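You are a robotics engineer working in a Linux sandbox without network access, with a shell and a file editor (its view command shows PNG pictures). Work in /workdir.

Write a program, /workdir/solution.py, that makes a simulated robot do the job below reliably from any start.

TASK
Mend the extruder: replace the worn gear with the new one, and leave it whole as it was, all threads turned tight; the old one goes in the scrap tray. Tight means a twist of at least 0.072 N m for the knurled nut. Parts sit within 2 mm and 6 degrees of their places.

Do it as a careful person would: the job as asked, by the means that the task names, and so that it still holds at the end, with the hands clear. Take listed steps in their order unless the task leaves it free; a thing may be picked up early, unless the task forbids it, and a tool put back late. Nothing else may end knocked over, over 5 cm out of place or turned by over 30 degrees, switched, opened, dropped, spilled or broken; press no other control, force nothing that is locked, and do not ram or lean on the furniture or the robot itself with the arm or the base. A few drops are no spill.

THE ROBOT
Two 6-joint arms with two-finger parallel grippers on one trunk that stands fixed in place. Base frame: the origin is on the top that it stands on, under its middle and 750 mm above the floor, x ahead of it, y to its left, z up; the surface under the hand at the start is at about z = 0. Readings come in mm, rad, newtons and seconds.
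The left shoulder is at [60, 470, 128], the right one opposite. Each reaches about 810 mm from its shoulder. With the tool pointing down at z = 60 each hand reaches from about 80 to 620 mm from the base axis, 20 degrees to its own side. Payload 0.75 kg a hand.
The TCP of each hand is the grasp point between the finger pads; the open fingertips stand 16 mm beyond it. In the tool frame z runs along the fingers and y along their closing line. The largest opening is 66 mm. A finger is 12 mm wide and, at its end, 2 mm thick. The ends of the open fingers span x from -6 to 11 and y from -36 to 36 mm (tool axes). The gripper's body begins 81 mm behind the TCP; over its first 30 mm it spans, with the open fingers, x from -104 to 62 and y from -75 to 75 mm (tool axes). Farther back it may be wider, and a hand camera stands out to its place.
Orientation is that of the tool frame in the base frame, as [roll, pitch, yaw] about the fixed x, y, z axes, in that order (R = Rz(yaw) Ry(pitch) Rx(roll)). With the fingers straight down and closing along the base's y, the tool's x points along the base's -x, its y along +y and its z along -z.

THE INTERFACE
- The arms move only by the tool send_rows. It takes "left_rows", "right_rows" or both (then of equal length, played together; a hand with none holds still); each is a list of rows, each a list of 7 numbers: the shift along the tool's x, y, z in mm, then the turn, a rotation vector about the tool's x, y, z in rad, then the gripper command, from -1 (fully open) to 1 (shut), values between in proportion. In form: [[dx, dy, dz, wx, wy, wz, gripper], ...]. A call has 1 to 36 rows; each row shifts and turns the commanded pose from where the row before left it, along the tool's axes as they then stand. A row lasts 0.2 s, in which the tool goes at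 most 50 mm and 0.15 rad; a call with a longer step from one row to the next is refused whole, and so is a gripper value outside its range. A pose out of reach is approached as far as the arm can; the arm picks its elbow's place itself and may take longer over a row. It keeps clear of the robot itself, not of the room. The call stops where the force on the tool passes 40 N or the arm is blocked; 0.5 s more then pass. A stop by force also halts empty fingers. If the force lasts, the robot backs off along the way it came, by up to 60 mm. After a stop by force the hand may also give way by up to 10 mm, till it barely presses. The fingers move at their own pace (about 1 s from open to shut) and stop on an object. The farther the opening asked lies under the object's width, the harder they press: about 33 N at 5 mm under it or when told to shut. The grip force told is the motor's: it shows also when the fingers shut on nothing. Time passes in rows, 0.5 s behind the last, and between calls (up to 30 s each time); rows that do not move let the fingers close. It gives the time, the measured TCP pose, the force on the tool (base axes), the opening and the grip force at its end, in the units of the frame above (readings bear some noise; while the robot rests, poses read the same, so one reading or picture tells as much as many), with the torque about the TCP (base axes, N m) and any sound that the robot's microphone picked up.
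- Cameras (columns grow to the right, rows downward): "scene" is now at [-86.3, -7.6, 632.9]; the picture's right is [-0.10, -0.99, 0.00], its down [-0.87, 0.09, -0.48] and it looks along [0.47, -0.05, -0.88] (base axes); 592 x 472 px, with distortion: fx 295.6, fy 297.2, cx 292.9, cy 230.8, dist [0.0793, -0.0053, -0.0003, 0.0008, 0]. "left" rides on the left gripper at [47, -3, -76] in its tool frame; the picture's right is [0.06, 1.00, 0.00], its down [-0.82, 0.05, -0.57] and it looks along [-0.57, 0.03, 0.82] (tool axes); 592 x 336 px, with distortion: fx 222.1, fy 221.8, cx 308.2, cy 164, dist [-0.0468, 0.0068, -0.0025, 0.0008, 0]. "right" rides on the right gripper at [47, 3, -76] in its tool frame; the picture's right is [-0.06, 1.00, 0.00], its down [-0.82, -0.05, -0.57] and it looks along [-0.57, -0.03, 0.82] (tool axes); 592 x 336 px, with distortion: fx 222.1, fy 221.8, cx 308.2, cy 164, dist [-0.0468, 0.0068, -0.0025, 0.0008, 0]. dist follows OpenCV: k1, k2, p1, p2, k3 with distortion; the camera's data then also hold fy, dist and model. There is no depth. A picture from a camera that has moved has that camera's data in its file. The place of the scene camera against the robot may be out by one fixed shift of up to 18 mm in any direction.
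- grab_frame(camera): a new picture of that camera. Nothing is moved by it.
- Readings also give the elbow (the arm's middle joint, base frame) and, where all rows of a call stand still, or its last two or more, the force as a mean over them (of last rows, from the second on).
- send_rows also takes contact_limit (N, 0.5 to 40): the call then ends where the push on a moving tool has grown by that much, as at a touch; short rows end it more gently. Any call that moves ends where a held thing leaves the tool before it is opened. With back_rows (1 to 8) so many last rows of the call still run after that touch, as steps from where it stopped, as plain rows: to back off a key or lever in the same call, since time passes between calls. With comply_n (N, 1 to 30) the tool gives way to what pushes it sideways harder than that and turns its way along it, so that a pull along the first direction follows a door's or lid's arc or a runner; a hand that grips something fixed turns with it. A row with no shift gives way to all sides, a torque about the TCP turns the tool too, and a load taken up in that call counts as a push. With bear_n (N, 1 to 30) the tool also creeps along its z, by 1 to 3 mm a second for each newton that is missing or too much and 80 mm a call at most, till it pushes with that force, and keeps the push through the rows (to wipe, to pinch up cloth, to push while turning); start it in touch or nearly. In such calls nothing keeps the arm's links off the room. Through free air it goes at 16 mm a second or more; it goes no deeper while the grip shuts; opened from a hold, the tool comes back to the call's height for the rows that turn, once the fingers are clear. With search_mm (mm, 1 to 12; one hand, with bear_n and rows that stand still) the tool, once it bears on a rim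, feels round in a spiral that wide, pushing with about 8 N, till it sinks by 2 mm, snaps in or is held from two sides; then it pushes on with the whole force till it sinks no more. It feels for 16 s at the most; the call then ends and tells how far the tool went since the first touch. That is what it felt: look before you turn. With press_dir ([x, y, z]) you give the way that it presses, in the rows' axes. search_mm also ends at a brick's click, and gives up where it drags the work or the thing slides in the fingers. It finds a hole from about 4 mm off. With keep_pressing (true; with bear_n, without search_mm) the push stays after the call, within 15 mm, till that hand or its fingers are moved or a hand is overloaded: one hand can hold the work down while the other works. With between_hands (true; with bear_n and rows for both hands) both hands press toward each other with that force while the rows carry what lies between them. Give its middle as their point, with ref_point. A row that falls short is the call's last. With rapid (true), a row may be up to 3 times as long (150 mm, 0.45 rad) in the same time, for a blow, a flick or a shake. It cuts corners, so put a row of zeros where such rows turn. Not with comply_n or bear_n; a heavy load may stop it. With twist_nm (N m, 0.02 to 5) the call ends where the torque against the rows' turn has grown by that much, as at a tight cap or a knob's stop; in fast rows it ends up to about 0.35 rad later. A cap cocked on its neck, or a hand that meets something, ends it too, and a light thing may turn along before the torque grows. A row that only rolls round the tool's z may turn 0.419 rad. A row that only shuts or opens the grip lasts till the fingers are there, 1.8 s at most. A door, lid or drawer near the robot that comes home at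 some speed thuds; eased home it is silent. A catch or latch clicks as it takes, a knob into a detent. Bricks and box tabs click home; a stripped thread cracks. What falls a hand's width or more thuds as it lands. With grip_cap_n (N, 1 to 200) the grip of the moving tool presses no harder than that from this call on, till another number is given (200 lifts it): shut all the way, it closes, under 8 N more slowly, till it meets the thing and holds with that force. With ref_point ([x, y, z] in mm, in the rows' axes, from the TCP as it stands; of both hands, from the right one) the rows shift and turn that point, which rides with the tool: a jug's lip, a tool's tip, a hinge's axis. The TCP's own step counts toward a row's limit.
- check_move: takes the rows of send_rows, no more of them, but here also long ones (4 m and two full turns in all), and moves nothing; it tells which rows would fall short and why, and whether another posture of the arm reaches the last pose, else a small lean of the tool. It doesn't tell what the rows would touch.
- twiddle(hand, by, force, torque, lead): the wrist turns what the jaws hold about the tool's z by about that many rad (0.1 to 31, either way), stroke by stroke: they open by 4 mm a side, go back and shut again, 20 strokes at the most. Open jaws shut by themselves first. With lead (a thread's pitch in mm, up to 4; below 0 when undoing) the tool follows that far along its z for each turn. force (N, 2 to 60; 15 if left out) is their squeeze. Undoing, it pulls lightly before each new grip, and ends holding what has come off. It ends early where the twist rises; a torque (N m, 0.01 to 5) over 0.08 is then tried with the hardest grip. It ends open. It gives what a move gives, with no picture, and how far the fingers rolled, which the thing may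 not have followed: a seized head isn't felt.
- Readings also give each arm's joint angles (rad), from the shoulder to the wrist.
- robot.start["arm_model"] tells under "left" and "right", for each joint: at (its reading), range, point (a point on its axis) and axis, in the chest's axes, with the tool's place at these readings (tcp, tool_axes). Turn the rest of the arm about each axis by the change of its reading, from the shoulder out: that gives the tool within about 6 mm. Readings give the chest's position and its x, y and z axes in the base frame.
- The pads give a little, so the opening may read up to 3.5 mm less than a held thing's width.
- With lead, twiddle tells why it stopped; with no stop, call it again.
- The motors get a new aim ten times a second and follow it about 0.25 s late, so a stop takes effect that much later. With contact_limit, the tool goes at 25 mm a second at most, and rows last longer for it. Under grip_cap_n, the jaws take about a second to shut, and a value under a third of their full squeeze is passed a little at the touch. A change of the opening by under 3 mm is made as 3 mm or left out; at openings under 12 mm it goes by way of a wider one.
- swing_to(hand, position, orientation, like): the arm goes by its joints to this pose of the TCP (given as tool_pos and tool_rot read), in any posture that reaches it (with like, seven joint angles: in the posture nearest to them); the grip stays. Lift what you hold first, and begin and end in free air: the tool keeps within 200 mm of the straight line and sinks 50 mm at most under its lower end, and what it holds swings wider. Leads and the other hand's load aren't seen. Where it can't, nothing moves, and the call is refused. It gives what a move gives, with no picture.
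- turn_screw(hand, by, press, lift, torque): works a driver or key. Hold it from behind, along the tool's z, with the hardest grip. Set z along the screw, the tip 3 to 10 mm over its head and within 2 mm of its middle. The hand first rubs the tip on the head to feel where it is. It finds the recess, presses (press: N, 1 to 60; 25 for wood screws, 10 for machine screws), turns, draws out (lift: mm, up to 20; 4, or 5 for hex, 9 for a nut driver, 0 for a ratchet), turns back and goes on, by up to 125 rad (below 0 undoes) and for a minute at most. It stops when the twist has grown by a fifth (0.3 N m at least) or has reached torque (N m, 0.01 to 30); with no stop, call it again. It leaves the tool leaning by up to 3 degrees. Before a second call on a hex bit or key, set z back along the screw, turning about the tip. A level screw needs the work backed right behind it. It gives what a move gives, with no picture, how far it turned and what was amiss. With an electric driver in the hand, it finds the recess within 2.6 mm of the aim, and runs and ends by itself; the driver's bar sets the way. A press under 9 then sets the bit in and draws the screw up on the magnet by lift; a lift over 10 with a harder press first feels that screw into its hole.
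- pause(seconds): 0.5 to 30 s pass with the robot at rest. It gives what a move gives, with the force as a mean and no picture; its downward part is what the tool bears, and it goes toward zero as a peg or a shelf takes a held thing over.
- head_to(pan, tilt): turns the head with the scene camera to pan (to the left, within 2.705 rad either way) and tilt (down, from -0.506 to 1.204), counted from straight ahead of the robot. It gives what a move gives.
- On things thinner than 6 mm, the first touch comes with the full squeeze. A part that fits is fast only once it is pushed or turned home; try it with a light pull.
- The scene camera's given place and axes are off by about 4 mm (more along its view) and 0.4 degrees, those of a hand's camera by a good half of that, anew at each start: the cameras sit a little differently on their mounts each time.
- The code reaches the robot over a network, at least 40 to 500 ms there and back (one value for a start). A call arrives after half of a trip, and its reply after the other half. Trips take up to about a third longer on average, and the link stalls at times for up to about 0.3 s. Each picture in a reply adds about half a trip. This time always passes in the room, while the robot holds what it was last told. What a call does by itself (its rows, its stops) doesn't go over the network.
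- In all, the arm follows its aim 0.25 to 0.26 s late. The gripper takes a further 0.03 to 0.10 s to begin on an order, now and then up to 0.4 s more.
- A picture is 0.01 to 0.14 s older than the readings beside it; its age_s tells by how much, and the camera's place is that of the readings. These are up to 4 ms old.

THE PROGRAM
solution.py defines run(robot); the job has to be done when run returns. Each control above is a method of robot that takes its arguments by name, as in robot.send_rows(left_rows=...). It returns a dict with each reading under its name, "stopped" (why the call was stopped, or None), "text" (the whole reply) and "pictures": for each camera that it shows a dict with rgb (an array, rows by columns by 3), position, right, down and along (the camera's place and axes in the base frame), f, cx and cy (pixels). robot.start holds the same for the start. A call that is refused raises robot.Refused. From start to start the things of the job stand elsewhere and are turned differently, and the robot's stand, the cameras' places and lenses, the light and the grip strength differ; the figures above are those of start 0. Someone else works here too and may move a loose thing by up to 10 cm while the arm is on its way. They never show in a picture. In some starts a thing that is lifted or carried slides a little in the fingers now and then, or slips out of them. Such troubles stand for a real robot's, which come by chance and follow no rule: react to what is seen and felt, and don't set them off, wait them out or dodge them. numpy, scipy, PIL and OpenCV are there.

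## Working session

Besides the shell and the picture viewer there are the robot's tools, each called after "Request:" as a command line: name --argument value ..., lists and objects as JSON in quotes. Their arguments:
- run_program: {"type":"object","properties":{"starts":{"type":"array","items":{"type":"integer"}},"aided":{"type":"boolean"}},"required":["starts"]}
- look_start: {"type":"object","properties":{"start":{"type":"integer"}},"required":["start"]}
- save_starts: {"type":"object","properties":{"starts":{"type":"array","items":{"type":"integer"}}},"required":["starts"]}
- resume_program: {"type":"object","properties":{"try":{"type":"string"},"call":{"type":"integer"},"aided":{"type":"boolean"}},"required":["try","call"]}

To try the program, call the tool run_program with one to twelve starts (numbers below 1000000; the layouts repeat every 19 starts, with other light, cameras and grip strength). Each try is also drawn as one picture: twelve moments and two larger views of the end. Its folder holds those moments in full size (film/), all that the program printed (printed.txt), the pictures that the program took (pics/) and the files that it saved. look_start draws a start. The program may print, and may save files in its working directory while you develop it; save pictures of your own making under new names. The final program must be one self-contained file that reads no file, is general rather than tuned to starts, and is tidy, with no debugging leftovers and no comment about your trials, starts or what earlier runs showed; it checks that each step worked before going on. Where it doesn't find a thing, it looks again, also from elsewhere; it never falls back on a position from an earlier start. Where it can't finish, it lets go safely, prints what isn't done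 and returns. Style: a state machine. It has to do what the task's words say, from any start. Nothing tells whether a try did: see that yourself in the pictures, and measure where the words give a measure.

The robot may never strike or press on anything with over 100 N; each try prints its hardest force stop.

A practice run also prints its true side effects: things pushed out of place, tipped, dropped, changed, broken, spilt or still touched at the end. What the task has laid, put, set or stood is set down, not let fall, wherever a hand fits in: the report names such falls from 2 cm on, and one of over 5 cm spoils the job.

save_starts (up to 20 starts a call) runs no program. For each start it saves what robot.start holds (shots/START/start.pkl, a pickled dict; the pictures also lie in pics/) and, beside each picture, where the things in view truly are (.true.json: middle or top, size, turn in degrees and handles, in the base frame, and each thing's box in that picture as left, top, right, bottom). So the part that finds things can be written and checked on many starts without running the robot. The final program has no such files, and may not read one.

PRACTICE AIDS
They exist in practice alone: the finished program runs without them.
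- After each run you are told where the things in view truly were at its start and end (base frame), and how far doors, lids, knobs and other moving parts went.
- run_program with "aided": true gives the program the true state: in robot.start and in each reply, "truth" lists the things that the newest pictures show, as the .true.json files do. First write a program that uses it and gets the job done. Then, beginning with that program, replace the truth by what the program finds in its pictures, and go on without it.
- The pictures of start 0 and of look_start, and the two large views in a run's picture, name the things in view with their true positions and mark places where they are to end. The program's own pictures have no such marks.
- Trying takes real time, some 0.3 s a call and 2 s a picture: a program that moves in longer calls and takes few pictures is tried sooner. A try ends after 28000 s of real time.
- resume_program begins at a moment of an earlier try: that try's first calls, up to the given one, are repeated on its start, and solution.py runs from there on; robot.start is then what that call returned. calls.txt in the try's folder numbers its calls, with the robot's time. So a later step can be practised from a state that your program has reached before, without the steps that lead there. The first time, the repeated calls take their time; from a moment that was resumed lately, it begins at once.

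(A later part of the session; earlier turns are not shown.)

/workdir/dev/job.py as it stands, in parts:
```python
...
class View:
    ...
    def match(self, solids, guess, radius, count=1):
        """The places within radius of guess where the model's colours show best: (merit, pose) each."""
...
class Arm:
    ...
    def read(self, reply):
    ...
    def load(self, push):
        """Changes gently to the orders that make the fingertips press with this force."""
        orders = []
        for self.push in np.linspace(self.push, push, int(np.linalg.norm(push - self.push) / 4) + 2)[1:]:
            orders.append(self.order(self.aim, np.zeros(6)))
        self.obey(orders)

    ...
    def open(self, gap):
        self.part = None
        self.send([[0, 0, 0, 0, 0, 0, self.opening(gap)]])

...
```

Request:
run_program --starts '[1,2,3,4,6,8,9,11,12,13,14,15]' --aided true

```text
start 1: the program ran to its end; ended at 915 s after 711 calls; force stops 0; side effects: none; picture: runs/036_start1/film.png
truly, at the start (base frame, mm): extruder middle [201.0, -206.0, 46.0], turned -53.0 degrees; extruder cover middle [201.0, -206.0, 77.0], turned -53.0 degrees; new gear middle [211.0, 49.0, 13.0], turned -80.0 degrees; knurled nut middle [180.0, -204.0, 89.0], turned -53.0 degrees; knurled nut middle [223.0, -209.0, 89.0], turned -53.0 degrees; scrap top [214.0, 175.0, 4.0], turned -76.0 degrees; soldering station power switch middle [457.0, -422.0, 68.0], turned to -7.0 degrees (shut -7.0, open 7.0); cell charger test button middle [330.0, 440.0, 25.0], slid to -0.0 (shut 0.0, open 3.0); soldering iron middle [325.0, -440.0, 39.0], turned -90.0 degrees; cell charger middle [400.0, 440.0, 17.0], turned -90.0 degrees; leaflet middle [376.0, -215.0, 169.0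], turned -90.0 degrees; iron rest middle [300.0, -440.0, 24.0], turned -90.0 degrees; bench power supply volts dial middle [399.0, 272.0, 75.0], turned to 0.0 degrees (shut 0.0, open 180.0); tip cleaner middle [440.0, -550.0, 20.0], turned -90.0 degrees; soldering iron cord middle [306.0, -378.0, 6.0]; reflow hot plate start button middle [252.0, 575.0, 28.0], slid to -0.0 (shut 0.0, open 3.0)
truly, at the end (base frame, mm): extruder middle [203.0, -211.0, 46.0], turned -65.0 degrees; extruder cover middle [203.0, -211.0, 77.0], turned -64.0 degrees; new gear middle [203.0, -211.0, 63.0], turned -89.0 degrees; knurled nut middle [182.0, -204.0, 89.0], turned 52.0 degrees; knurled nut middle [224.0, -218.0, 89.0], turned -32.0 degrees; worn gear middle [217.0, 174.0, 13.0], turned -149.0 degrees; scrap top [214.0, 175.0, 4.0], turned -76.0 degrees; battery cell middle [220.0, 325.0, 9.0], turned 0.0 degrees; battery cell middle [210.0, 290.0, 9.0], turned 0.0 degrees; soldering iron middle [325.0, -440.0, 39.0], turned -90.0 degrees; pasted board middle [225.0, 400.0, 6.0], turned -86.0 degrees; leaflet middle [376.0, -215.0, 169.0], turned -90.0 degrees; soldering iron cord middle [306.0, -378.0, 6.0]; test fan middle [319.0, 240.0, 42.0], turned to 0.0 degrees (shut 0.0, open 360.0); iron rest middle [300.0, -440.0, 24.0], turned -90.0 degrees; cell charger test button middle [330.0, 440.0, 25.0], slid to -0.0 (shut 0.0, open 3.0)
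truly, parts that move: soldering station power switch turns from -7 (shut) to 7 (open) degrees: -7 at the start, -7 to -7 on the way, -7 at the end; cell charger test button slides from 0 (shut) to 3 (open) mm: -0 at the start, -0 to -0 on the way, -0 at the end; bench power supply volts dial turns from 0 (shut) to 180 (open) degrees: 0 at the start, 0 to 0 on the way, 0 at the end; reflow hot plate start button slides from 0 (shut) to 3 (open) mm: -0 at the start, -0 to -0 on the way, -0 at the end; bench power supply power switch turns from -7 (shut) to 7 (open) degrees: -7 at the start, -7 to -7 on the way, -7 at the end; test fan turns from 0 (shut) to 360 (open) degrees: 0 at the start, 0 to 0 on the way, 0 at the end; bench power supply output button slides from 0 (shut) to 3 (open) mm: -0 at the start, -0 to -0 on the way, -0 at the end; insert press knob slides from 0 (shut) to 75 (open) mm: -0 at the start, -0 to -0 on the way, -0 at the end

start 2: the program ran to its end; ended at 348 s after 245 calls; force stops 0; side effects: none; picture: runs/036_start2/film.png
truly, at the start (base frame, mm): extruder middle [178.0, -190.0, 46.0], turned -140.0 degrees; extruder cover middle [178.0, -190.0, 77.0], turned -140.0 degrees; new gear middle [188.0, 47.0, 13.0], turned -83.0 degrees; knurled nut middle [180.0, -168.0, 89.0], turned -140.0 degrees; knurled nut middle [177.0, -211.0, 89.0], turned -140.0 degrees; scrap top [207.0, 167.0, 4.0], turned -88.0 degrees; cell charger test button middle [330.0, 440.0, 25.0], slid to -0.0 (shut 0.0, open 3.0); cell charger middle [400.0, 440.0, 17.0], turned -90.0 degrees; bench power supply volts dial middle [399.0, 272.0, 75.0], turned to 0.0 degrees (shut 0.0, open 180.0); leaflet middle [376.0, -215.0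, 169.0], turned -90.0 degrees; reflow hot plate start button middle [252.0, 575.0, 28.0], slid to -0.0 (shut 0.0, open 3.0); bench power supply power switch middle [403.0, 290.0, 28.0], turned to -7.0 degrees (shut -7.0, open 7.0); rough bracket middle [220.0, 520.0, 21.0], turned -90.0 degrees; pasted board middle [225.0, 400.0, 6.0], turned -86.0 degrees; test fan middle [319.0, 240.0, 42.0], turned to 0.0 degrees (shut 0.0, open 360.0); bench power supply output button middle [405.0, 198.0, 85.0], slid to -0.0 (shut 0.0, open 3.0)
truly, at the end (base frame, mm): extruder middle [178.0, -189.0, 46.0], turned -139.0 degrees; extruder cover middle [178.0, -189.0, 77.0], turned -139.0 degrees; new gear middle [188.0, 47.0, 13.0], turned -83.0 degrees; knurled nut middle [53.0, -211.0, 7.0], turned -115.0 degrees; knurled nut middle [84.0, -275.0, 7.0], turned -83.0 degrees; scrap top [207.0, 167.0, 4.0], turned -88.0 degrees; battery cell middle [220.0, 325.0, 9.0], turned 0.0 degrees; battery cell middle [210.0, 290.0, 9.0], turned 0.0 degrees; leaflet middle [376.0, -215.0, 169.0], turned -90.0 degrees; spares tray middle [194.0, -8.0, 5.0], turned -83.0 degrees; pasted board middle [225.0, 400.0, 6.0], turned -86.0 degrees; test fan middle [319.0, 240.0, 42.0], turned to 0.0 degrees (shut 0.0, open 360.0); soldering iron cord middle [306.0, -378.0, 6.0]; cell charger test button middle [330.0, 440.0, 25.0], slid to -0.0 (shut 0.0, open 3.0); bench power supply volts dial middle [399.0, 272.0, 75.0], turned to 0.0 degrees (shut 0.0, open 180.0); scrap tray middle [207.0, 167.0, 10.0], turned -88.0 degrees
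truly, parts that move: cell charger test button slides from 0 (shut) to 3 (open) mm: -0 at the start, -0 to -0 on the way, -0 at the end; bench power supply volts dial turns from 0 (shut) to 180 (open) degrees: 0 at the start, 0 to 0 on the way, 0 at the end; reflow hot plate start button slides from 0 (shut) to 3 (open) mm: -0 at the start, -0 to -0 on the way, -0 at the end; bench power supply power switch turns from -7 (shut) to 7 (open) degrees: -7 at the start, -7 to -7 on the way, -7 at the end; test fan turns from 0 (shut) to 360 (open) degrees: 0 at the start, 0 to 0 on the way, 0 at the end; bench power supply output button slides from 0 (shut) to 3 (open) mm: -0 at the start, -0 to -0 on the way, -0 at the end

start 3: the program ran to its end; ended at 483 s after 395 calls; force stops 0; side effects: none; picture: runs/036_start3/film.png
truly, at the start (base frame, mm): extruder middle [251.0, -205.0, 46.0], turned -88.0 degrees; extruder cover middle [251.0, -205.0, 77.0], turned -88.0 degrees; new gear middle [210.0, 122.0, 13.0], turned -82.0 degrees; knurled nut middle [235.0, -190.0, 89.0], turned -88.0 degrees; knurled nut middle [267.0, -220.0, 89.0], turned -88.0 degrees; worn gear middle [251.0, -205.0, 63.0], turned -88.0 degrees; scrap top [206.0, 264.0, 4.0], turned -73.0 degrees; insert press knob middle [416.0, 130.0, 230.0], slid to -0.0 (shut 0.0, open 75.0); leaflet middle [376.0, -115.0, 169.0], turned -90.0 degrees; spares tray middle [218.0, 68.0, 5.0], turned -82.0 degrees; soldering iron middle [325.0, -340.0, 39.0], turned -90.0 degrees; soldering iron cord middle [306.0, -278.0, 6.0]; iron rest middle [300.0, -340.0, 24.0], turned -90.0 degrees; bench power supply output button middle [405.0, 298.0, 85.0], slid to -0.0 (shut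 0.0, open 3.0); scrap tray middle [206.0, 264.0, 10.0], turned -73.0 degrees; tip cleaner middle [440.0, -450.0, 20.0], turned -90.0 degrees
truly, at the end (base frame, mm): extruder middle [253.0, -206.0, 46.0], turned -99.0 degrees; extruder cover middle [135.0, -257.0, 5.0], turned -60.0 degrees; new gear middle [211.0, 123.0, 13.0], turned -82.0 degrees; knurled nut middle [206.0, -82.0, 7.0], turned -112.0 degrees; knurled nut middle [127.0, -178.0, 7.0], turned -80.0 degrees; worn gear middle [214.0, 27.0, 13.0], turned -135.0 degrees; scrap top [206.0, 264.0, 4.0], turned -73.0 degrees; spares tray middle [219.0, 69.0, 5.0], turned -82.0 degrees; soldering iron middle [325.0, -340.0, 39.0], turned -90.0 degrees; iron rest middle [300.0, -340.0, 24.0], turned -90.0 degrees; leaflet middle [376.0, -115.0, 169.0], turned -90.0 degrees; soldering iron cord middle [306.0, -278.0, 6.0]; scrap tray middle [206.0, 264.0, 10.0], turned -73.0 degrees; insert press knob middle [416.0, 130.0, 230.0], slid to -0.0 (shut 0.0, open 75.0); soldering station power switch middle [457.0, -322.0, 68.0], turned to -7.0 degrees (shut -7.0, open 7.0); tip cleaner middle [440.0, -450.0, 20.0], turned -90.0 degrees
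truly, parts that move: insert press knob slides from 0 (shut) to 75 (open) mm: -0 at the start, -0 to -0 on the way, -0 at the end; bench power supply output button slides from 0 (shut) to 3 (open) mm: -0 at the start, -0 to -0 on the way, -0 at the end; test fan turns from 0 (shut) to 360 (open) degrees: 0 at the start, 0 to 0 on the way, 0 at the end; bench power supply volts dial turns from 0 (shut) to 180 (open) degrees: 0 at the start, 0 to 0 on the way, 0 at the end; soldering station power switch turns from -7 (shut) to 7 (open) degrees: -7 at the start, -7 to -7 on the way, -7 at the end

start 4: the program ran to its end; ended at 1256 s after 760 calls; force stops 0; side effects: none; picture: runs/036_start4/film.png
truly, at the start (base frame, mm): extruder middle [48.0, -234.0, 46.0], turned -87.0 degrees; extruder cover middle [48.0, -234.0, 77.0], turned -87.0 degrees; new gear middle [201.0, 40.0, 13.0], turned -103.0 degrees; knurled nut middle [32.0, -219.0, 89.0], turned -87.0 degrees; knurled nut middle [65.0, -248.0, 89.0], turned -87.0 degrees; scrap top [233.0, 211.0, 4.0], turned -88.0 degrees; cell charger test button middle [330.0, 440.0, 25.0], slid to -0.0 (shut 0.0, open 3.0); cell charger middle [400.0, 440.0, 17.0], turned -90.0 degrees; leaflet middle [376.0, -215.0, 169.0], turned -90.0 degrees; bench power supply volts dial middle [399.0, 272.0, 75.0], turned to 0.0 degrees (shut 0.0, open 180.0); reflow hot plate start button middle [252.0, 575.0, 28.0], slid to -0.0 (shut 0.0, open 3.0); bench power supply power switch middle [403.0, 290.0, 28.0], turned to -7.0 degrees (shut -7.0, open 7.0); rough bracket middle [220.0, 520.0, 21.0], turned -90.0 degrees; pasted board middle [225.0, 400.0, 6.0], turned -86.0 degrees; test fan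 middle [319.0, 240.0, 42.0], turned to 0.0 degrees (shut 0.0, open 360.0); bench power supply output button middle [405.0, 198.0, 85.0], slid to -0.0 (shut 0.0, open 3.0)
truly, at the end (base frame, mm): extruder middle [43.0, -233.0, 46.0], turned -97.0 degrees; extruder cover middle [43.0, -233.0, 77.0], turned -97.0 degrees; knurled nut middle [30.0, -216.0, 89.0], turned -107.0 degrees; knurled nut middle [57.0, -250.0, 89.0], turned -177.0 degrees; worn gear middle [234.0, 212.0, 13.0], turned 46.0 degrees; scrap top [233.0, 211.0, 4.0], turned -88.0 degrees; battery cell middle [220.0, 325.0, 9.0], turned 0.0 degrees; battery cell middle [210.0, 290.0, 9.0], turned 0.0 degrees; soldering iron middle [325.0, -440.0, 39.0], turned -90.0 degrees; pasted board middle [225.0, 400.0, 6.0], turned -86.0 degrees; leaflet middle [376.0, -215.0, 169.0], turned -90.0 degrees; soldering iron cord middle [306.0, -378.0, 6.0]; test fan middle [319.0, 240.0, 42.0], turned to 0.0 degrees (shut 0.0, open 360.0); iron rest middle [300.0, -440.0, 24.0], turned -90.0 degrees; scrap tray middle [233.0, 211.0, 10.0], turned -88.0 degrees; cell charger test button middle [330.0, 440.0, 25.0], slid to -0.0 (shut 0.0, open 3.0)
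truly, parts that move: cell charger test button slides from 0 (shut) to 3 (open) mm: -0 at the start, -0 to -0 on the way, -0 at the end; bench power supply volts dial turns from 0 (shut) to 180 (open) degrees: 0 at the start, 0 to 0 on the way, 0 at the end; reflow hot plate start button slides from 0 (shut) to 3 (open) mm: -0 at the start, -0 to -0 on the way, -0 at the end; bench power supply power switch turns from -7 (shut) to 7 (open) degrees: -7 at the start, -7 to -7 on the way, -7 at the end; test fan turns from 0 (shut) to 360 (open) degrees: 0 at the start, 0 to 0 on the way, 0 at the end; bench power supply output button slides from 0 (shut) to 3 (open) mm: -0 at the start, -0 to -0 on the way, -0 at the end; insert press knob slides from 0 (shut) to 75 (open) mm: -0 at the start, -0 to -0 on the way, -0 at the end

start 6: the program ran to its end; ended at 1044 s after 661 calls; force stops 0; side effects: ex nut0 is still touched; picture: runs/036_start6/film.png
truly, at the start (base frame, mm): extruder middle [95.0, -159.0, 46.0], turned -140.0 degrees; extruder cover middle [95.0, -159.0, 77.0], turned -140.0 degrees; new gear middle [234.0, 55.0, 13.0], turned -95.0 degrees; knurled nut middle [97.0, -137.0, 89.0], turned -140.0 degrees; knurled nut middle [93.0, -181.0, 89.0], turned -140.0 degrees; scrap top [181.0, 197.0, 4.0], turned -109.0 degrees; insert press knob middle [416.0, 30.0, 230.0], slid to -0.0 (shut 0.0, open 75.0); spares tray middle [229.0, 0.0, 5.0], turned -95.0 degrees; leaflet middle [376.0, -215.0, 169.0], turned -90.0 degrees; bench power supply output button middle [405.0, 198.0, 85.0], slid to -0.0 (shut 0.0, open 3.0); soldering station power switch middle [457.0, -422.0, 68.0], turned to -7.0 degrees (shut -7.0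, open 7.0); soldering iron middle [325.0, -440.0, 39.0], turned -90.0 degrees; test fan middle [319.0, 240.0, 42.0], turned to 0.0 degrees (shut 0.0, open 360.0); iron rest middle [300.0, -440.0, 24.0], turned -90.0 degrees; scrap tray middle [181.0, 197.0, 10.0], turned -109.0 degrees; tip cleaner middle [440.0, -550.0, 20.0], turned -90.0 degrees
truly, at the end (base frame, mm): extruder middle [97.0, -163.0, 46.0], turned -150.0 degrees; extruder cover middle [97.0, -164.0, 78.0], turned -150.0 degrees; new gear middle [97.0, -163.0, 63.0], turned 87.0 degrees; knurled nut middle [103.0, -141.0, 105.0], turned -88.0 degrees; knurled nut middle [91.0, -185.0, 89.0], turned -108.0 degrees; worn gear middle [183.0, 197.0, 13.0], turned 42.0 degrees; scrap top [181.0, 197.0, 4.0], turned -109.0 degrees; battery cell middle [220.0, 325.0, 9.0], turned 0.0 degrees; battery cell middle [210.0, 290.0, 9.0], turned 0.0 degrees; pasted board middle [225.0, 400.0, 6.0], turned -86.0 degrees; spares tray middle [229.0, 0.0, 5.0], turned -95.0 degrees; test fan middle [319.0, 240.0, 42.0], turned to 0.0 degrees (shut 0.0, open 360.0); scrap tray middle [181.0, 197.0, 10.0], turned -109.0 degrees; bench power supply volts dial middle [399.0, 272.0, 75.0], turned to 0.0 degrees (shut 0.0, open 180.0); rough bracket middle [220.0, 520.0, 21.0], turned -90.0 degrees; bench power supply power switch middle [403.0, 290.0, 28.0], turned to -7.0 degrees (shut -7.0, open 7.0)
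truly, parts that move: insert press knob slides from 0 (shut) to 75 (open) mm: -0 at the start, -0 to -0 on the way, -0 at the end; bench power supply output button slides from 0 (shut) to 3 (open) mm: -0 at the start, -0 to -0 on the way, -0 at the end; soldering station power switch turns from -7 (shut) to 7 (open) degrees: -7 at the start, -7 to -7 on the way, -7 at the end; test fan turns from 0 (shut) to 360 (open) degrees: 0 at the start, 0 to 0 on the way, 0 at the end; bench power supply volts dial turns from 0 (shut) to 180 (open) degrees: 0 at the start, 0 to 0 on the way, 0 at the end; cell charger test button slides from 0 (shut) to 3 (open) mm: -0 at the start, -0 to -0 on the way, -0 at the end; bench power supply power switch turns from -7 (shut) to 7 (open) degrees: -7 at the start, -7 to -7 on the way, -7 at the end

start 8: the program ran to its end; ended at 922 s after 585 calls; force stops 0; side effects: none; picture: runs/036_start8/film.png
truly, at the start (base frame, mm): extruder middle [197.0, -156.0, 46.0], turned -123.0 degrees; extruder cover middle [197.0, -156.0, 77.0], turned -123.0 degrees; new gear middle [228.0, 132.0, 13.0], turned -85.0 degrees; knurled nut middle [193.0, -135.0, 89.0], turned -123.0 degrees; knurled nut middle [201.0, -178.0, 89.0], turned -123.0 degrees; scrap top [199.0, 257.0, 4.0], turned -59.0 degrees; insert press knob middle [416.0, 130.0, 230.0], slid to -0.0 (shut 0.0, open 75.0); leaflet middle [376.0, -115.0, 169.0], turned -90.0 degrees; soldering iron middle [325.0, -340.0, 39.0], turned -90.0 degrees; soldering iron cord middle [306.0, -278.0, 6.0]; spares tray middle [233.0, 77.0, 5.0], turned -85.0 degrees; iron rest middle [300.0, -340.0, 24.0], turned -90.0 degrees; bench power supply output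 button middle [405.0, 298.0, 85.0], slid to -0.0 (shut 0.0, open 3.0); tip cleaner middle [440.0, -450.0, 20.0], turned -90.0 degrees; scrap tray middle [199.0, 257.0, 10.0], turned -59.0 degrees; test fan middle [319.0, 340.0, 42.0], turned to 0.0 degrees (shut 0.0, open 360.0)
truly, at the end (base frame, mm): extruder middle [199.0, -165.0, 46.0], turned -143.0 degrees; extruder cover middle [199.0, -165.0, 77.0], turned -143.0 degrees; new gear middle [199.0, -165.0, 63.0], turned 134.0 degrees; knurled nut middle [76.0, -122.0, 7.0], turned -142.0 degrees; knurled nut middle [196.0, -187.0, 89.0], turned 105.0 degrees; worn gear middle [197.0, 260.0, 13.0], turned -117.0 degrees; scrap top [199.0, 257.0, 4.0], turned -59.0 degrees; soldering iron cord middle [306.0, -278.0, 6.0]; soldering iron middle [325.0, -340.0, 39.0], turned -90.0 degrees; leaflet middle [376.0, -115.0, 169.0], turned -90.0 degrees; battery cell middle [210.0, 390.0, 9.0], turned 0.0 degrees; test fan middle [319.0, 340.0, 42.0], turned to 0.0 degrees (shut 0.0, open 360.0); iron rest middle [300.0, -340.0, 24.0], turned -90.0 degrees; scrap tray middle [199.0, 257.0, 10.0], turned -59.0 degrees; battery cell middle [220.0, 425.0, 9.0], turned 0.0 degrees; bench power supply volts dial middle [399.0, 372.0, 75.0], turned to 0.0 degrees (shut 0.0, open 180.0)
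truly, parts that move: insert press knob slides from 0 (shut) to 75 (open) mm: -0 at the start, -0 to -0 on the way, -0 at the end; bench power supply output button slides from 0 (shut) to 3 (open) mm: -0 at the start, -0 to -0 on the way, -0 at the end; test fan turns from 0 (shut) to 360 (open) degrees: 0 at the start, 0 to 0 on the way, 0 at the end; bench power supply volts dial turns from 0 (shut) to 180 (open) degrees: 0 at the start, 0 to 0 on the way, 0 at the end; bench power supply power switch turns from -7 (shut) to 7 (open) degrees: -7 at the start, -7 to -7 on the way, -7 at the end; cell charger test button slides from 0 (shut) to 3 (open) mm: -0 at the start, -0 to -0 on the way, -0 at the end; fume extractor power switch turns from -7 (shut) to 7 (open) degrees: -7 at the start, -7 to -7 on the way, -7 at the end

start 9: the program ran to its end; ended at 978 s after 580 calls; force stops 0; side effects: ex cover is still touched; picture: runs/036_start9/film.png
truly, at the start (base frame, mm): extruder middle [83.0, -139.0, 46.0], turned -95.0 degrees; extruder cover middle [83.0, -139.0, 77.0], turned -95.0 degrees; new gear middle [202.0, 48.0, 13.0], turned -92.0 degrees; knurled nut middle [69.0, -123.0, 89.0], turned -95.0 degrees; knurled nut middle [97.0, -156.0, 89.0], turned -95.0 degrees; scrap top [221.0, 174.0, 4.0], turned -69.0 degrees; cell charger test button middle [330.0, 440.0, 25.0], slid to -0.0 (shut 0.0, open 3.0); cell charger middle [400.0, 440.0, 17.0], turned -90.0 degrees; leaflet middle [376.0, -215.0, 169.0], turned -90.0 degrees; bench power supply volts dial middle [399.0, 272.0, 75.0], turned to 0.0 degrees (shut 0.0, open 180.0); reflow hot plate start button middle [252.0, 575.0, 28.0], slid to -0.0 (shut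 0.0, open 3.0); bench power supply power switch middle [403.0, 290.0, 28.0], turned to -7.0 degrees (shut -7.0, open 7.0); rough bracket middle [220.0, 520.0, 21.0], turned -90.0 degrees; pasted board middle [225.0, 400.0, 6.0], turned -86.0 degrees; test fan middle [319.0, 240.0, 42.0], turned to 0.0 degrees (shut 0.0, open 360.0); bench power supply output button middle [405.0, 198.0, 85.0], slid to -0.0 (shut 0.0, open 3.0)
truly, at the end (base frame, mm): extruder middle [96.0, -139.0, 46.0], turned 2.0 degrees; extruder cover middle [97.0, -138.0, 102.0], turned 2.0 degrees; new gear middle [96.0, -139.0, 63.0], turned -93.0 degrees; knurled nut middle [202.0, -194.0, 7.0], turned -56.0 degrees; knurled nut middle [41.0, -258.0, 7.0], turned -29.0 degrees; worn gear middle [221.0, 174.0, 13.0], turned -102.0 degrees; scrap top [222.0, 173.0, 4.0], turned -69.0 degrees; battery cell middle [220.0, 325.0, 9.0], turned 0.0 degrees; battery cell middle [210.0, 290.0, 9.0], turned 0.0 degrees; pasted board middle [225.0, 400.0, 6.0], turned -86.0 degrees; spares tray middle [200.0, -7.0, 5.0], turned -92.0 degrees; test fan middle [319.0, 240.0, 42.0], turned to 0.0 degrees (shut 0.0, open 360.0); cell charger test button middle [330.0, 440.0, 25.0], slid to -0.0 (shut 0.0, open 3.0); bench power supply volts dial middle [399.0, 272.0, 75.0], turned to 0.0 degrees (shut 0.0, open 180.0); rough bracket middle [220.0, 520.0, 21.0], turned -90.0 degrees; scrap tray middle [222.0, 173.0, 10.0], turned -69.0 degrees
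truly, parts that move: cell charger test button slides from 0 (shut) to 3 (open) mm: -0 at the start, -0 to -0 on the way, -0 at the end; bench power supply volts dial turns from 0 (shut) to 180 (open) degrees: 0 at the start, 0 to 0 on the way, 0 at the end; reflow hot plate start button slides from 0 (shut) to 3 (open) mm: -0 at the start, -0 to -0 on the way, -0 at the end; bench power supply power switch turns from -7 (shut) to 7 (open) degrees: -7 at the start, -7 to -7 on the way, -7 at the end; test fan turns from 0 (shut) to 360 (open) degrees: 0 at the start, 0 to 0 on the way, 0 at the end; bench power supply output button slides from 0 (shut) to 3 (open) mm: -0 at the start, -0 to -0 on the way, -0 at the end; insert press knob slides from 0 (shut) to 75 (open) mm: -0 at the start, -0 to -0 on the way, -0 at the end

start 11: the program ran to its end; ended at 558 s after 393 calls; force stops 0; side effects: ex gear is still touched; picture: runs/036_start11/film.png
truly, at the start (base frame, mm): extruder middle [149.0, -182.0, 46.0], turned -64.0 degrees; extruder cover middle [149.0, -182.0, 77.0], turned -64.0 degrees; new gear middle [221.0, 47.0, 13.0], turned -88.0 degrees; knurled nut middle [128.0, -175.0, 89.0], turned -64.0 degrees; knurled nut middle [170.0, -189.0, 89.0], turned -64.0 degrees; scrap top [187.0, 200.0, 4.0], turned -100.0 degrees; cell charger test button middle [330.0, 440.0, 25.0], slid to -0.0 (shut 0.0, open 3.0); cell charger middle [400.0, 440.0, 17.0], turned -90.0 degrees; bench power supply volts dial middle [399.0, 272.0, 75.0], turned to 0.0 degrees (shut 0.0, open 180.0); reflow hot plate start button middle [252.0, 575.0, 28.0], slid to -0.0 (shut 0.0, open 3.0); bench power supply power switch middle [403.0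, 290.0, 28.0], turned to -7.0 degrees (shut -7.0, open 7.0); rough bracket middle [220.0, 520.0, 21.0], turned -90.0 degrees; pasted board middle [225.0, 400.0, 6.0], turned -86.0 degrees; leaflet middle [376.0, -215.0, 169.0], turned -90.0 degrees; test fan middle [319.0, 240.0, 42.0], turned to 0.0 degrees (shut 0.0, open 360.0); bench power supply output button middle [405.0, 198.0, 85.0], slid to -0.0 (shut 0.0, open 3.0)
truly, at the end (base frame, mm): extruder middle [149.0, -180.0, 46.0], turned -136.0 degrees; extruder cover middle [117.0, 72.0, 5.0], turned -59.0 degrees; new gear middle [150.0, -182.0, 90.0], turned -167.0 degrees; knurled nut middle [25.0, -185.0, 7.0], turned -69.0 degrees; knurled nut middle [192.0, -302.0, 7.0], turned 49.0 degrees; worn gear middle [191.0, 200.0, 13.0], turned -147.0 degrees; scrap top [187.0, 200.0, 4.0], turned -100.0 degrees; battery cell middle [220.0, 325.0, 9.0], turned 0.0 degrees; battery cell middle [210.0, 290.0, 9.0], turned 0.0 degrees; spares tray middle [223.0, -8.0, 5.0], turned -88.0 degrees; pasted board middle [225.0, 400.0, 6.0], turned -86.0 degrees; test fan middle [319.0, 240.0, 42.0], turned to 0.0 degrees (shut 0.0, open 360.0); leaflet middle [376.0, -215.0, 169.0], turned -90.0 degrees; scrap tray middle [187.0, 200.0, 10.0], turned -100.0 degrees; cell charger test button middle [330.0, 440.0, 25.0], slid to -0.0 (shut 0.0, open 3.0); bench power supply volts dial middle [399.0, 272.0, 75.0], turned to 0.0 degrees (shut 0.0, open 180.0)
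truly, parts that move: cell charger test button slides from 0 (shut) to 3 (open) mm: -0 at the start, -0 to -0 on the way, -0 at the end; bench power supply volts dial turns from 0 (shut) to 180 (open) degrees: 0 at the start, 0 to 0 on the way, 0 at the end; reflow hot plate start button slides from 0 (shut) to 3 (open) mm: -0 at the start, -0 to -0 on the way, -0 at the end; bench power supply power switch turns from -7 (shut) to 7 (open) degrees: -7 at the start, -7 to -7 on the way, -7 at the end; test fan turns from 0 (shut) to 360 (open) degrees: 0 at the start, 0 to 0 on the way, 0 at the end; bench power supply output button slides from 0 (shut) to 3 (open) mm: -0 at the start, -0 to -0 on the way, -0 at the end; insert press knob slides from 0 (shut) to 75 (open) mm: -0 at the start, -0 to -0 on the way, -0 at the end

start 12: the program ran to its end; ended at 1003 s after 717 calls; force stops 0; side effects: none; picture: runs/036_start12/film.png
truly, at the start (base frame, mm): extruder middle [213.0, -246.0, 46.0], turned -101.0 degrees; extruder cover middle [213.0, -246.0, 77.0], turned -101.0 degrees; new gear middle [227.0, 34.0, 13.0], turned -120.0 degrees; knurled nut middle [201.0, -228.0, 89.0], turned -101.0 degrees; knurled nut middle [225.0, -264.0, 89.0], turned -101.0 degrees; scrap top [204.0, 192.0, 4.0], turned -59.0 degrees; leaflet middle [376.0, -215.0, 169.0], turned -90.0 degrees; cell charger test button middle [330.0, 440.0, 25.0], slid to -0.0 (shut 0.0, open 3.0); soldering iron middle [325.0, -440.0, 39.0], turned -90.0 degrees; cell charger middle [400.0, 440.0, 17.0], turned -90.0 degrees; soldering iron cord middle [306.0, -378.0, 6.0]; iron rest middle [300.0, -440.0, 24.0], turned -90.0 degrees; bench power supply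 volts dial middle [399.0, 272.0, 75.0], turned to 0.0 degrees (shut 0.0, open 180.0); bench power supply power switch middle [403.0, 290.0, 28.0], turned to -7.0 degrees (shut -7.0, open 7.0); rough bracket middle [220.0, 520.0, 21.0], turned -90.0 degrees; pasted board middle [225.0, 400.0, 6.0], turned -86.0 degrees
truly, at the end (base frame, mm): extruder middle [219.0, -252.0, 46.0], turned -103.0 degrees; extruder cover middle [219.0, -252.0, 77.0], turned -102.0 degrees; new gear middle [219.0, -252.0, 63.0], turned -166.0 degrees; knurled nut middle [208.0, -234.0, 89.0], turned 18.0 degrees; knurled nut middle [231.0, -271.0, 89.0], turned -54.0 degrees; worn gear middle [207.0, 191.0, 13.0], turned 137.0 degrees; scrap top [204.0, 192.0, 4.0], turned -59.0 degrees; battery cell middle [220.0, 325.0, 9.0], turned 0.0 degrees; battery cell middle [210.0, 290.0, 9.0], turned 0.0 degrees; soldering iron middle [325.0, -440.0, 39.0], turned -90.0 degrees; pasted board middle [225.0, 400.0, 6.0], turned -86.0 degrees; leaflet middle [376.0, -215.0, 169.0], turned -90.0 degrees; soldering iron cord middle [306.0, -378.0, 6.0]; test fan middle [319.0, 240.0, 42.0], turned to 0.0 degrees (shut 0.0, open 360.0); iron rest middle [300.0, -440.0, 24.0], turned -90.0 degrees; scrap tray middle [204.0, 192.0, 10.0], turned -59.0 degrees
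truly, parts that move: cell charger test button slides from 0 (shut) to 3 (open) mm: -0 at the start, -0 to -0 on the way, -0 at the end; bench power supply volts dial turns from 0 (shut) to 180 (open) degrees: 0 at the start, 0 to 0 on the way, 0 at the end; bench power supply power switch turns from -7 (shut) to 7 (open) degrees: -7 at the start, -7 to -7 on the way, -7 at the end; test fan turns from 0 (shut) to 360 (open) degrees: 0 at the start, 0 to 0 on the way, 0 at the end; bench power supply output button slides from 0 (shut) to 3 (open) mm: -0 at the start, -0 to -0 on the way, -0 at the end; insert press knob slides from 0 (shut) to 75 (open) mm: -0 at the start, -0 to -0 on the way, -0 at the end

start 13: the program ran to its end; ended at 109 s after 68 calls; force stops 1, the hardest at 45 N; side effects: none; picture: runs/036_start13/film.png
truly, at the start (base frame, mm): extruder middle [73.0, -197.0, 46.0], turned -86.0 degrees; extruder cover middle [73.0, -197.0, 77.0], turned -86.0 degrees; new gear middle [209.0, 26.0, 13.0], turned -98.0 degrees; knurled nut middle [56.0, -183.0, 89.0], turned -86.0 degrees; knurled nut middle [89.0, -212.0, 89.0], turned -86.0 degrees; scrap top [236.0, 191.0, 4.0], turned -101.0 degrees; cell charger test button middle [330.0, 440.0, 25.0], slid to -0.0 (shut 0.0, open 3.0); cell charger middle [400.0, 440.0, 17.0], turned -90.0 degrees; bench power supply volts dial middle [399.0, 272.0, 75.0], turned to 0.0 degrees (shut 0.0, open 180.0); leaflet middle [376.0, -215.0, 169.0], turned -90.0 degrees; reflow hot plate start button middle [252.0, 575.0, 28.0], slid to -0.0 (shut 0.0, open 3.0); bench power supply power switch middle [403.0, 290.0, 28.0], turned to -7.0 degrees (shut -7.0, open 7.0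); rough bracket middle [220.0, 520.0, 21.0], turned -90.0 degrees; pasted board middle [225.0, 400.0, 6.0], turned -86.0 degrees; test fan middle [319.0, 240.0, 42.0], turned to 0.0 degrees (shut 0.0, open 360.0); soldering iron middle [325.0, -440.0, 39.0], turned -90.0 degrees
truly, at the end (base frame, mm): extruder middle [84.0, -175.0, 46.0], turned -87.0 degrees; extruder cover middle [84.0, -174.0, 78.0], turned -86.0 degrees; new gear middle [209.0, 26.0, 13.0], turned -98.0 degrees; knurled nut middle [68.0, -160.0, 89.0], turned -87.0 degrees; knurled nut middle [100.0, -189.0, 90.0], turned -130.0 degrees; scrap top [236.0, 191.0, 4.0], turned -101.0 degrees; battery cell middle [220.0, 325.0, 9.0], turned 0.0 degrees; battery cell middle [210.0, 290.0, 9.0], turned 0.0 degrees; pasted board middle [225.0, 400.0, 6.0], turned -86.0 degrees; test fan middle [319.0, 240.0, 42.0], turned to 0.0 degrees (shut 0.0, open 360.0); spares tray middle [201.0, -28.0, 5.0], turned -98.0 degrees; cell charger test button middle [330.0, 440.0, 25.0], slid to -0.0 (shut 0.0, open 3.0); scrap tray middle [236.0, 191.0, 10.0], turned -101.0 degrees; rough bracket middle [220.0, 520.0, 21.0], turned -90.0 degrees; bench power supply volts dial middle [399.0, 272.0, 75.0], turned to 0.0 degrees (shut 0.0, open 180.0); bench power supply power switch middle [403.0, 290.0, 28.0], turned to -7.0 degrees (shut -7.0, open 7.0)
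truly, parts that move: cell charger test button slides from 0 (shut) to 3 (open) mm: -0 at the start, -0 to -0 on the way, -0 at the end; bench power supply volts dial turns from 0 (shut) to 180 (open) degrees: 0 at the start, 0 to 0 on the way, 0 at the end; reflow hot plate start button slides from 0 (shut) to 3 (open) mm: -0 at the start, -0 to -0 on the way, -0 at the end; bench power supply power switch turns from -7 (shut) to 7 (open) degrees: -7 at the start, -7 to -7 on the way, -7 at the end; test fan turns from 0 (shut) to 360 (open) degrees: 0 at the start, 0 to 0 on the way, 0 at the end; bench power supply output button slides from 0 (shut) to 3 (open) mm: -0 at the start, -0 to -0 on the way, -0 at the end

start 14: the program ran to its end; ended at 549 s after 409 calls; force stops 0; side effects: ex gear is still touched; picture: runs/036_start14/film.png
truly, at the start (base frame, mm): extruder middle [160.0, -192.0, 46.0], turned -142.0 degrees; extruder cover middle [160.0, -192.0, 77.0], turned -142.0 degrees; new gear middle [198.0, 60.0, 13.0], turned -90.0 degrees; knurled nut middle [162.0, -171.0, 89.0], turned -142.0 degrees; knurled nut middle [157.0, -214.0, 89.0], turned -142.0 degrees; scrap top [202.0, 206.0, 4.0], turned -103.0 degrees; cell charger test button middle [330.0, 440.0, 25.0], slid to -0.0 (shut 0.0, open 3.0); cell charger middle [400.0, 440.0, 17.0], turned -90.0 degrees; leaflet middle [376.0, -215.0, 169.0], turned -90.0 degrees; bench power supply volts dial middle [399.0, 272.0, 75.0], turned to 0.0 degrees (shut 0.0, open 180.0); reflow hot plate start button middle [252.0, 575.0, 28.0], slid to -0.0 (shut 0.0, open 3.0); bench power supply power switch middle [403.0, 290.0, 28.0], turned to -7.0 degrees (shut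 -7.0, open 7.0); rough bracket middle [220.0, 520.0, 21.0], turned -90.0 degrees; pasted board middle [225.0, 400.0, 6.0], turned -86.0 degrees; test fan middle [319.0, 240.0, 42.0], turned to 0.0 degrees (shut 0.0, open 360.0); bench power supply output button middle [405.0, 198.0, 85.0], slid to -0.0 (shut 0.0, open 3.0)
truly, at the end (base frame, mm): extruder middle [159.0, -191.0, 46.0], turned -139.0 degrees; extruder cover middle [195.0, -29.0, 9.0], turned -89.0 degrees; new gear middle [159.0, -191.0, 78.0], turned -173.0 degrees; knurled nut middle [40.0, -148.0, 7.0], turned -150.0 degrees; knurled nut middle [42.0, -233.0, 7.0], turned -121.0 degrees; worn gear middle [202.0, 205.0, 13.0], turned -13.0 degrees; scrap top [202.0, 206.0, 4.0], turned -103.0 degrees; battery cell middle [220.0, 325.0, 9.0], turned 0.0 degrees; battery cell middle [210.0, 290.0, 9.0], turned 0.0 degrees; pasted board middle [225.0, 400.0, 6.0], turned -86.0 degrees; spares tray middle [198.0, 5.0, 5.0], turned -90.0 degrees; test fan middle [319.0, 240.0, 42.0], turned to 0.0 degrees (shut 0.0, open 360.0); leaflet middle [376.0, -215.0, 169.0], turned -90.0 degrees; scrap tray middle [202.0, 206.0, 10.0], turned -103.0 degrees; cell charger test button middle [330.0, 440.0, 25.0], slid to -0.0 (shut 0.0, open 3.0); bench power supply volts dial middle [399.0, 272.0, 75.0], turned to 0.0 degrees (shut 0.0, open 180.0)
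truly, parts that move: cell charger test button slides from 0 (shut) to 3 (open) mm: -0 at the start, -0 to -0 on the way, -0 at the end; bench power supply volts dial turns from 0 (shut) to 180 (open) degrees: 0 at the start, 0 to 0 on the way, 0 at the end; reflow hot plate start button slides from 0 (shut) to 3 (open) mm: -0 at the start, -0 to -0 on the way, -0 at the end; bench power supply power switch turns from -7 (shut) to 7 (open) degrees: -7 at the start, -7 to -7 on the way, -7 at the end; test fan turns from 0 (shut) to 360 (open) degrees: 0 at the start, 0 to 0 on the way, 0 at the end; bench power supply output button slides from 0 (shut) to 3 (open) mm: -0 at the start, -0 to -0 on the way, -0 at the end; insert press knob slides from 0 (shut) to 75 (open) mm: -0 at the start, -0 to -0 on the way, -0 at the end

start 15: the program ran to its end; ended at 618 s after 499 calls; force stops 0; side effects: none; picture: runs/036_start15/film.png
truly, at the start (base frame, mm): extruder middle [235.0, -186.0, 46.0], turned -93.0 degrees; extruder cover middle [235.0, -186.0, 77.0], turned -93.0 degrees; new gear middle [223.0, 41.0, 13.0], turned -91.0 degrees; knurled nut middle [221.0, -170.0, 89.0], turned -93.0 degrees; knurled nut middle [250.0, -203.0, 89.0], turned -93.0 degrees; scrap top [195.0, 192.0, 4.0], turned -88.0 degrees; leaflet middle [376.0, -215.0, 169.0], turned -90.0 degrees; soldering iron middle [325.0, -440.0, 39.0], turned -90.0 degrees; cell charger test button middle [330.0, 440.0, 25.0], slid to -0.0 (shut 0.0, open 3.0); cell charger middle [400.0, 440.0, 17.0], turned -90.0 degrees; bench power supply volts dial middle [399.0, 272.0, 75.0], turned to 0.0 degrees (shut 0.0, open 180.0); soldering iron cord middle [306.0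, -378.0, 6.0]; iron rest middle [300.0, -440.0, 24.0], turned -90.0 degrees; bench power supply power switch middle [403.0, 290.0, 28.0], turned to -7.0 degrees (shut -7.0, open 7.0); rough bracket middle [220.0, 520.0, 21.0], turned -90.0 degrees; bench power supply output button middle [405.0, 198.0, 85.0], slid to -0.0 (shut 0.0, open 3.0)
truly, at the end (base frame, mm): extruder middle [241.0, -188.0, 46.0], turned -108.0 degrees; extruder cover middle [178.0, -275.0, 5.0], turned -146.0 degrees; new gear middle [241.0, -188.0, 63.0], turned -139.0 degrees; knurled nut middle [127.0, -134.0, 7.0], turned -111.0 degrees; knurled nut middle [114.0, -212.0, 7.0], turned -68.0 degrees; worn gear middle [196.0, 190.0, 13.0], turned -134.0 degrees; scrap top [195.0, 192.0, 4.0], turned -88.0 degrees; leaflet middle [376.0, -215.0, 169.0], turned -90.0 degrees; battery cell middle [220.0, 325.0, 9.0], turned 0.0 degrees; battery cell middle [210.0, 290.0, 9.0], turned 0.0 degrees; soldering iron cord middle [306.0, -378.0, 6.0]; pasted board middle [225.0, 400.0, 6.0], turned -86.0 degrees; test fan middle [319.0, 240.0, 42.0], turned to 0.0 degrees (shut 0.0, open 360.0); soldering iron middle [325.0, -440.0, 39.0], turned -90.0 degrees; scrap tray middle [195.0, 192.0, 10.0], turned -88.0 degrees; cell charger test button middle [330.0, 440.0, 25.0], slid to -0.0 (shut 0.0, open 3.0)
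truly, parts that move: cell charger test button slides from 0 (shut) to 3 (open) mm: -0 at the start, -0 to -0 on the way, -0 at the end; bench power supply volts dial turns from 0 (shut) to 180 (open) degrees: 0 at the start, 0 to 0 on the way, 0 at the end; bench power supply power switch turns from -7 (shut) to 7 (open) degrees: -7 at the start, -7 to -7 on the way, -7 at the end; bench power supply output button slides from 0 (shut) to 3 (open) mm: -0 at the start, -0 to -0 on the way, -0 at the end; test fan turns from 0 (shut) to 360 (open) degrees: 0 at the start, 0 to 0 on the way, 0 at the end; insert press knob slides from 0 (shut) to 75 (open) mm: -0 at the start, -0 to -0 on the way, -0 at the end
```

```bash
cd /workdir; cat > tmp/s.py <<'EOF'
import sys,glob,re
for d in sorted(glob.glob(f'/workdir/runs/{sys.argv[1]}_*'),key=lambda d:int(d.split('start')[1])):
    L=open(d+'/say.txt').read().split('\n')
    st=[l for l in L if ' STATE ' in l]
    ev=[re.sub(r'\(right hand\)|; the commanded.*|stopped in','',l)[:110] for l in L if ('STOPPED' in l and 'torque grew' not in l) or 'HEARD' in l or 'TROUBLE' in l or 'not done' in l or re.match(r'\w[\w.]*(Error|Trouble|Slipped|Refused)',l)]
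    print(d.split('/')[-1],st[-1].split('[(')[0],'|',' ; '.join(ev))
EOF
python3 tmp/s.py 036
```

```text
036_start1 [707 909s] STATE check  | [302 401s] HEARD pop ; [432 553s] HEARD snap
036_start2 [225 325s] STATE take_off_cover  | [244 347s] STOPPED  row 2 : the held thing left the tool ; job.Slipped: the cover has slipped out
036_start3 [390 472s] STATE scrap_gear  | [356 433s] HEARD pop ; job.Trouble: the worn gear is not where it was
036_start4 [756 1246s] STATE check  | [303 511s] HEARD pop ; [430 708s] HEARD snap
036_start6 [640 1007s] STATE fit_nut  | [291 488s] HEARD pop ; [449 717s] HEARD snap ; job.Trouble: the extruder is not where it was
036_start8 [515 786s] STATE screw_down  | [294 473s] HEARD pop ; [439 680s] HEARD snap ; job.Trouble: the extruder is not where it was
036_start9 [562 941s] STATE fit_cover  | [416 707s] STOPPED  row 2 : the held thing left the tool ; [431 728s] STOPPED  row 2 : the held thing left the tool ; [447 751s] HEARD pop ; [560 937s] HEARD snap ; job.Trouble: the extruder is not where it was
036_start11 [364 521s] STATE fit_gear  | [320 450s] HEARD pop ; job.Trouble: the new gear sticks on its way down
036_start12 [713 997s] STATE check  | [308 445s] HEARD pop ; [437 610s] HEARD snap
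036_start13 [56 86s] STATE take_off_nut  | [67 107s] STOPPED  row 14 : the force on the tool passed its limit at 45 N (the readings are from after the st ; job.Trouble: the right arm was stopped:  row 14 : the force on the tool passed its limit at 45 N (the readings
036_start14 [357 492s] STATE fit_gear  | [293 407s] HEARD pop ; job.Trouble: the new gear sticks on its way down
036_start15 [486 601s] STATE fit_cover  | [353 444s] HEARD pop ; [484 598s] HEARD snap ; [498 616s] STOPPED  row 9 : the held thing left the tool ; [498 616s] HEARD thud ; job.Slipped: the cover has slipped out
```

```bash
cd /workdir; cat > tmp/t.py <<'EOF'
import sys,re
L=open(f'/workdir/runs/{sys.argv[1]}/say.txt').read().split('\n')
a=int(sys.argv[2]);b=int(sys.argv[3]) if len(sys.argv)>3 else 1e9
for l in L:
    m=re.match(r'\[(\d+) ',l)
    if m and a<=int(m[1])<=b and 'Traceback' not in l:print(re.sub(r' +',' ',l)[:170])
EOF
python3 tmp/t.py 036_start2 225; echo; python3 tmp/t.py 036_start15 486; echo;  python3 tmp/t.py 036_start13 20
```

```text
[225 325s] STATE take_off_cover [('extruder', [178.0, -189.0, 46.0], -139.0, 0), ('extruder cover', [178.0, -189.0, 77.0], -139.0, 0), ('new gear', [188.0, 47.0, 13.0], -
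[226 325s] place [ 68. -130. -0.28]
[226 325s] plan 0.0 [-15.5 -15.5] [-90.63 57. ]
[230 331s] find v34 0.89 at [ 185.99 -188. -0.23] -139.6 moved [-0.4 0.55 0.05]
[232 334s] settle 2 [-0.37 -0.25 -0.18] [-0.14 0.06 -0.02]
[234 336s] settle 2 [-0.36 0.52 0.35] [ 0.13 -0.03 0.34]
[234 336s] glide 0 True lag [-0.36 0.49 0.35] z 91.0 Fz []
[235 338s] shut 41.4
[239 341s] glide 6 True lag [ 0.11 0.59 -0.14] z 96.5 Fz [-1.9, -1.4, -2.2, -3.2]
[244 347s] STOPPED stopped in row 2 (right hand): the held thing left the tool; the commanded pose is now the measured one

[486 601s] STATE fit_cover [('extruder', [241.0, -188.0, 46.0], -108.0, 0), ('extruder cover', [152.0, -316.0, 5.0], -165.0, 0), ('new gear', [241.0, -188.0, 63.0], -139.
[490 606s] find v54 0.91 at [ 148.96 -315.33 0.42] -165.3 moved [ 0.3 -0.91 0.69]
[493 609s] settle 2 [0.99 0.85 0.99] [ 0.21 -0.08 0.01]
[495 611s] settle 2 [ 0.3 0.78 -0.01] [-0.01 -0.13 0.08]
[496 613s] shut 41.2
[498 616s] STOPPED stopped in row 9 (right hand): the held thing left the tool; the commanded pose is now the measured one
[498 616s] HEARD thud

[20 30s] find v5 0.88 at [ 56.93 -200.64 5.7 ] -91.7 moved [ 2.54 -0.75 1.07]
[23 34s] find v6 0.94 at [ 60.36 -204.53 3.82] -91.6 moved [ 2.62 -3.46 -1.83]
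[26 39s] find v7 0.94 at [ 61.34 -205.02 3.72] -92.0 moved [ 0.93 0.12 -0.09]
[29 43s] find v8 0.9 at [ 61.88 -199.2 5.83] -91.9 moved [0.8 5.85 2.1 ]
[29 43s] offsets [ 0.89 0.36 -0.11 -3.27 -0.01 -4.08] eye [ 43.72 3.44 -72.54] T [ 71.97 -200.35 0.37] -86.0
[29 43s] STATE measure_tray [('extruder', [73.0, -197.0, 46.0], -86.0, 0), ('extruder cover', [73.0, -197.0, 77.0], -86.0, 0), ('new gear', [209.0, 26.0, 13.0], -98.0, 0)
[31 50s] find v9 1.0 at [241.08 195.94 -0.61] 79.0 moved [ 2.79 0.82 -0.61]
[34 55s] find v10 0.97 at [247.67 214.24 -7.39] 76.1 moved [ 6.34 17.29 -6.82]
[37 58s] find v11 0.97 at [246.02 209.9 -7.51] 75.5 moved [-1.61 -4.36 -0.12]
[40 62s] find v12 0.95 at [248.68 211.88 -4.67] 75.7 moved [2.49 1.95 2.83]
[43 66s] find v13 0.98 at [246.86 211.95 -7.32] 75.7 moved [-1.75 0.22 -2.63]
[46 70s] find v14 0.96 at [242.14 212.07 -10.66] 75.6 moved [-4.62 0.02 -3.35]
[49 74s] find v15 0.95 at [241.16 211.22 -11.47] 75.7 moved [-0.85 -1.17 -0.84]
[52 78s] find v16 0.98 at [246.5 209.32 -6.96] 75.5 moved [ 5.27 -1.58 4.54]
[55 83s] find v17 0.94 at [247.95 209.11 -8.33] 75.8 moved [ 1.36 -0.21 -1.37]
[55 83s] offsets [-1.48 -0.08 -0.27 4.69 -3.51 -0.15] eye [ 49.13 -2.89 -80.04] T [248.94 183.67 -0.11] 78.9
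[56 86s] STATE take_off_nut [('extruder', [73.0, -197.0, 46.0], -86.0, 0), ('extruder cover', [73.0, -197.0, 77.0], -86.0, 0), ('new gear', [209.0, 26.0, 13.0], -98.0, 0)
[57 86s] place [ 188. -258. 0.37]
[61 94s] find v18 0.92 at [ 72.3 -200.26 0.25] -85.8 moved [ 0.32 0.1 -0.12]
[63 97s] settle 2 [ 0.2 0.17 -0.32] [ 0.11 -0. -0.35]
[64 98s] settle 1 [ 0.45 -0.07 0.58] [ 0.12 0.01 -0.21]
[65 99s] shut 16.2
[66 103s] roll -5.53 lag [0.16 0. 0.18] J6 -16.2 M -0.04 F [ 0.4 -3.5 11.9] gap 16.2 33.0
[67 107s] STOPPED stopped in row 14 (right hand): the force on the tool passed its limit at 45 N (the readings are from after the stop); the commanded pose is now the mea
```

```bash
cd /workdir; cat > tmp/tr.py <<'EOF'
import sys,pickle,numpy as np
C=pickle.load(open(f'/workdir/runs/{sys.argv[1]}/calls.pkl','rb'))
side=sys.argv[4];names=sys.argv[5:]
for n,k,kw,r in C:
    if int(sys.argv[2])<=n<=int(sys.argv[3]):
        t=[(x['centre'],x['yaw'],x['tilt']) for x in r.get('truth') or [] if x['name'] in names]
        if 'time' in r:print(n,k,len(kw.get(side+'_rows',[])),round(r['time'],1),r[side+'_tool_pos'],r[side+'_contact_force'],r[side+'_finger_gap'],r[side+'_finger_force'],str(t).replace('.0',''))
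        else:print(n,k,str(t).replace('.0',''))
EOF
python3 tmp/tr.py 036_start2 240 245 right 'extruder cover'; python3 tmp/tr.py 036_start15 496 499 right 'extruder cover'; python3 tmp/tr.py 036_start13 64 68 right 'extruder' 'knurled nut'; ls runs/036_start13/film
```

```text
240 send_rows 2 342.0 [182.5, -195.4, 98.4] [0.4, 0.6, -3.0] 41.4 32.2 [([178, -189, 85], -140, 0)]
241 send_rows 2 343.1 [182.3, -195.6, 101.2] [-0.2, 0.1, -2.5] 41.4 32.8 [([178, -190, 88], -140, 0)]
242 send_rows 2 344.1 [182.6, -195.4, 103.5] [0.1, -0.6, -2.9] 41.4 32.9 [([178, -189, 91], -140, 0)]
243 send_rows 2 345.2 [182.6, -195.4, 106.1] [0.9, -0.5, -2.4] 41.4 33.1 [([178, -190, 93], -140, 0)]
244 send_rows 2 346.6 [182.7, -194.5, 110.9] [-0.4, -1.8, -2.1] 12.0 0.0 [([178, -189, 77], -139, 2)]
245 pause 0 348.2 [182.8, -194.3, 111.1] [0.1, -0.1, 0.0] 0.0 25.7 [([178, -189, 77], -139, 2)]
496 send_rows 1 612.6 [149.8, -308.6, 18.6] [-0.6, 1.4, 0.5] 41.2 32.6 [([153, -316, 5], -165, 0)]
497 send_rows 2 613.6 [148.8, -308.2, 42.5] [0.1, 1.0, -2.1] 41.2 32.7 [([152, -315, 28], -165, 0)]
498 send_rows 14 616.1 [191.7, -242.2, 133.9] [-1.3, -2.0, -1.4] 0.0 23.4 [([178, -275, 5], -146, 0)]
499 pause 0 617.7 [192.0, -241.9, 133.9] [1.9, 0.8, 0.5] 0.0 23.4 [([178, -275, 5], -146, 0)]
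64 send_rows 3 98.2 [83.1, -214.2, 103.1] [0.5, 0.1, 2.5] 27.9 0.1 [([73, -197, 46], -86, 0), ([56, -183, 89], -86, 0), ([89, -212, 89], -86, 0)]
65 send_rows 1 99.4 [83.0, -214.2, 102.2] [-1.0, -1.0, 4.3] 16.2 33.5 [([73, -197, 46], -86, 0), ([56, -183, 89], -86, 0), ([89, -212, 89], -86, 0)]
66 send_rows 14 103.0 [82.7, -214.1, 102.7] [0.4, -3.5, 11.9] 16.2 33.0 [([73, -197, 46], -86, 0), ([56, -183, 89], -86, 0), ([89, -212, 90], -130, 0)]
67 send_rows 15 106.8 [70.5, -218.4, 106.5] [0.5, 2.6, -0.3] 24.9 0.0 [([84, -175, 46], -87, 0), ([68, -160, 89], -87, 0), ([100, -189, 90], -130, 0)]
68 pause 0 108.5 [69.8, -218.8, 106.8] [0.6, 0.0, -1.3] 24.9 0.1 [([84, -175, 46], -87, 0), ([68, -160, 89], -87, 0), ([100, -189, 90], -130, 0)]
00_0s.png
01_9s.png
02_21s.png
03_29s.png
04_42s.png
05_50s.png
06_61s.png
07_73s.png
08_86s.png
09_86s.png
10_98s.png
11_109s.png
```

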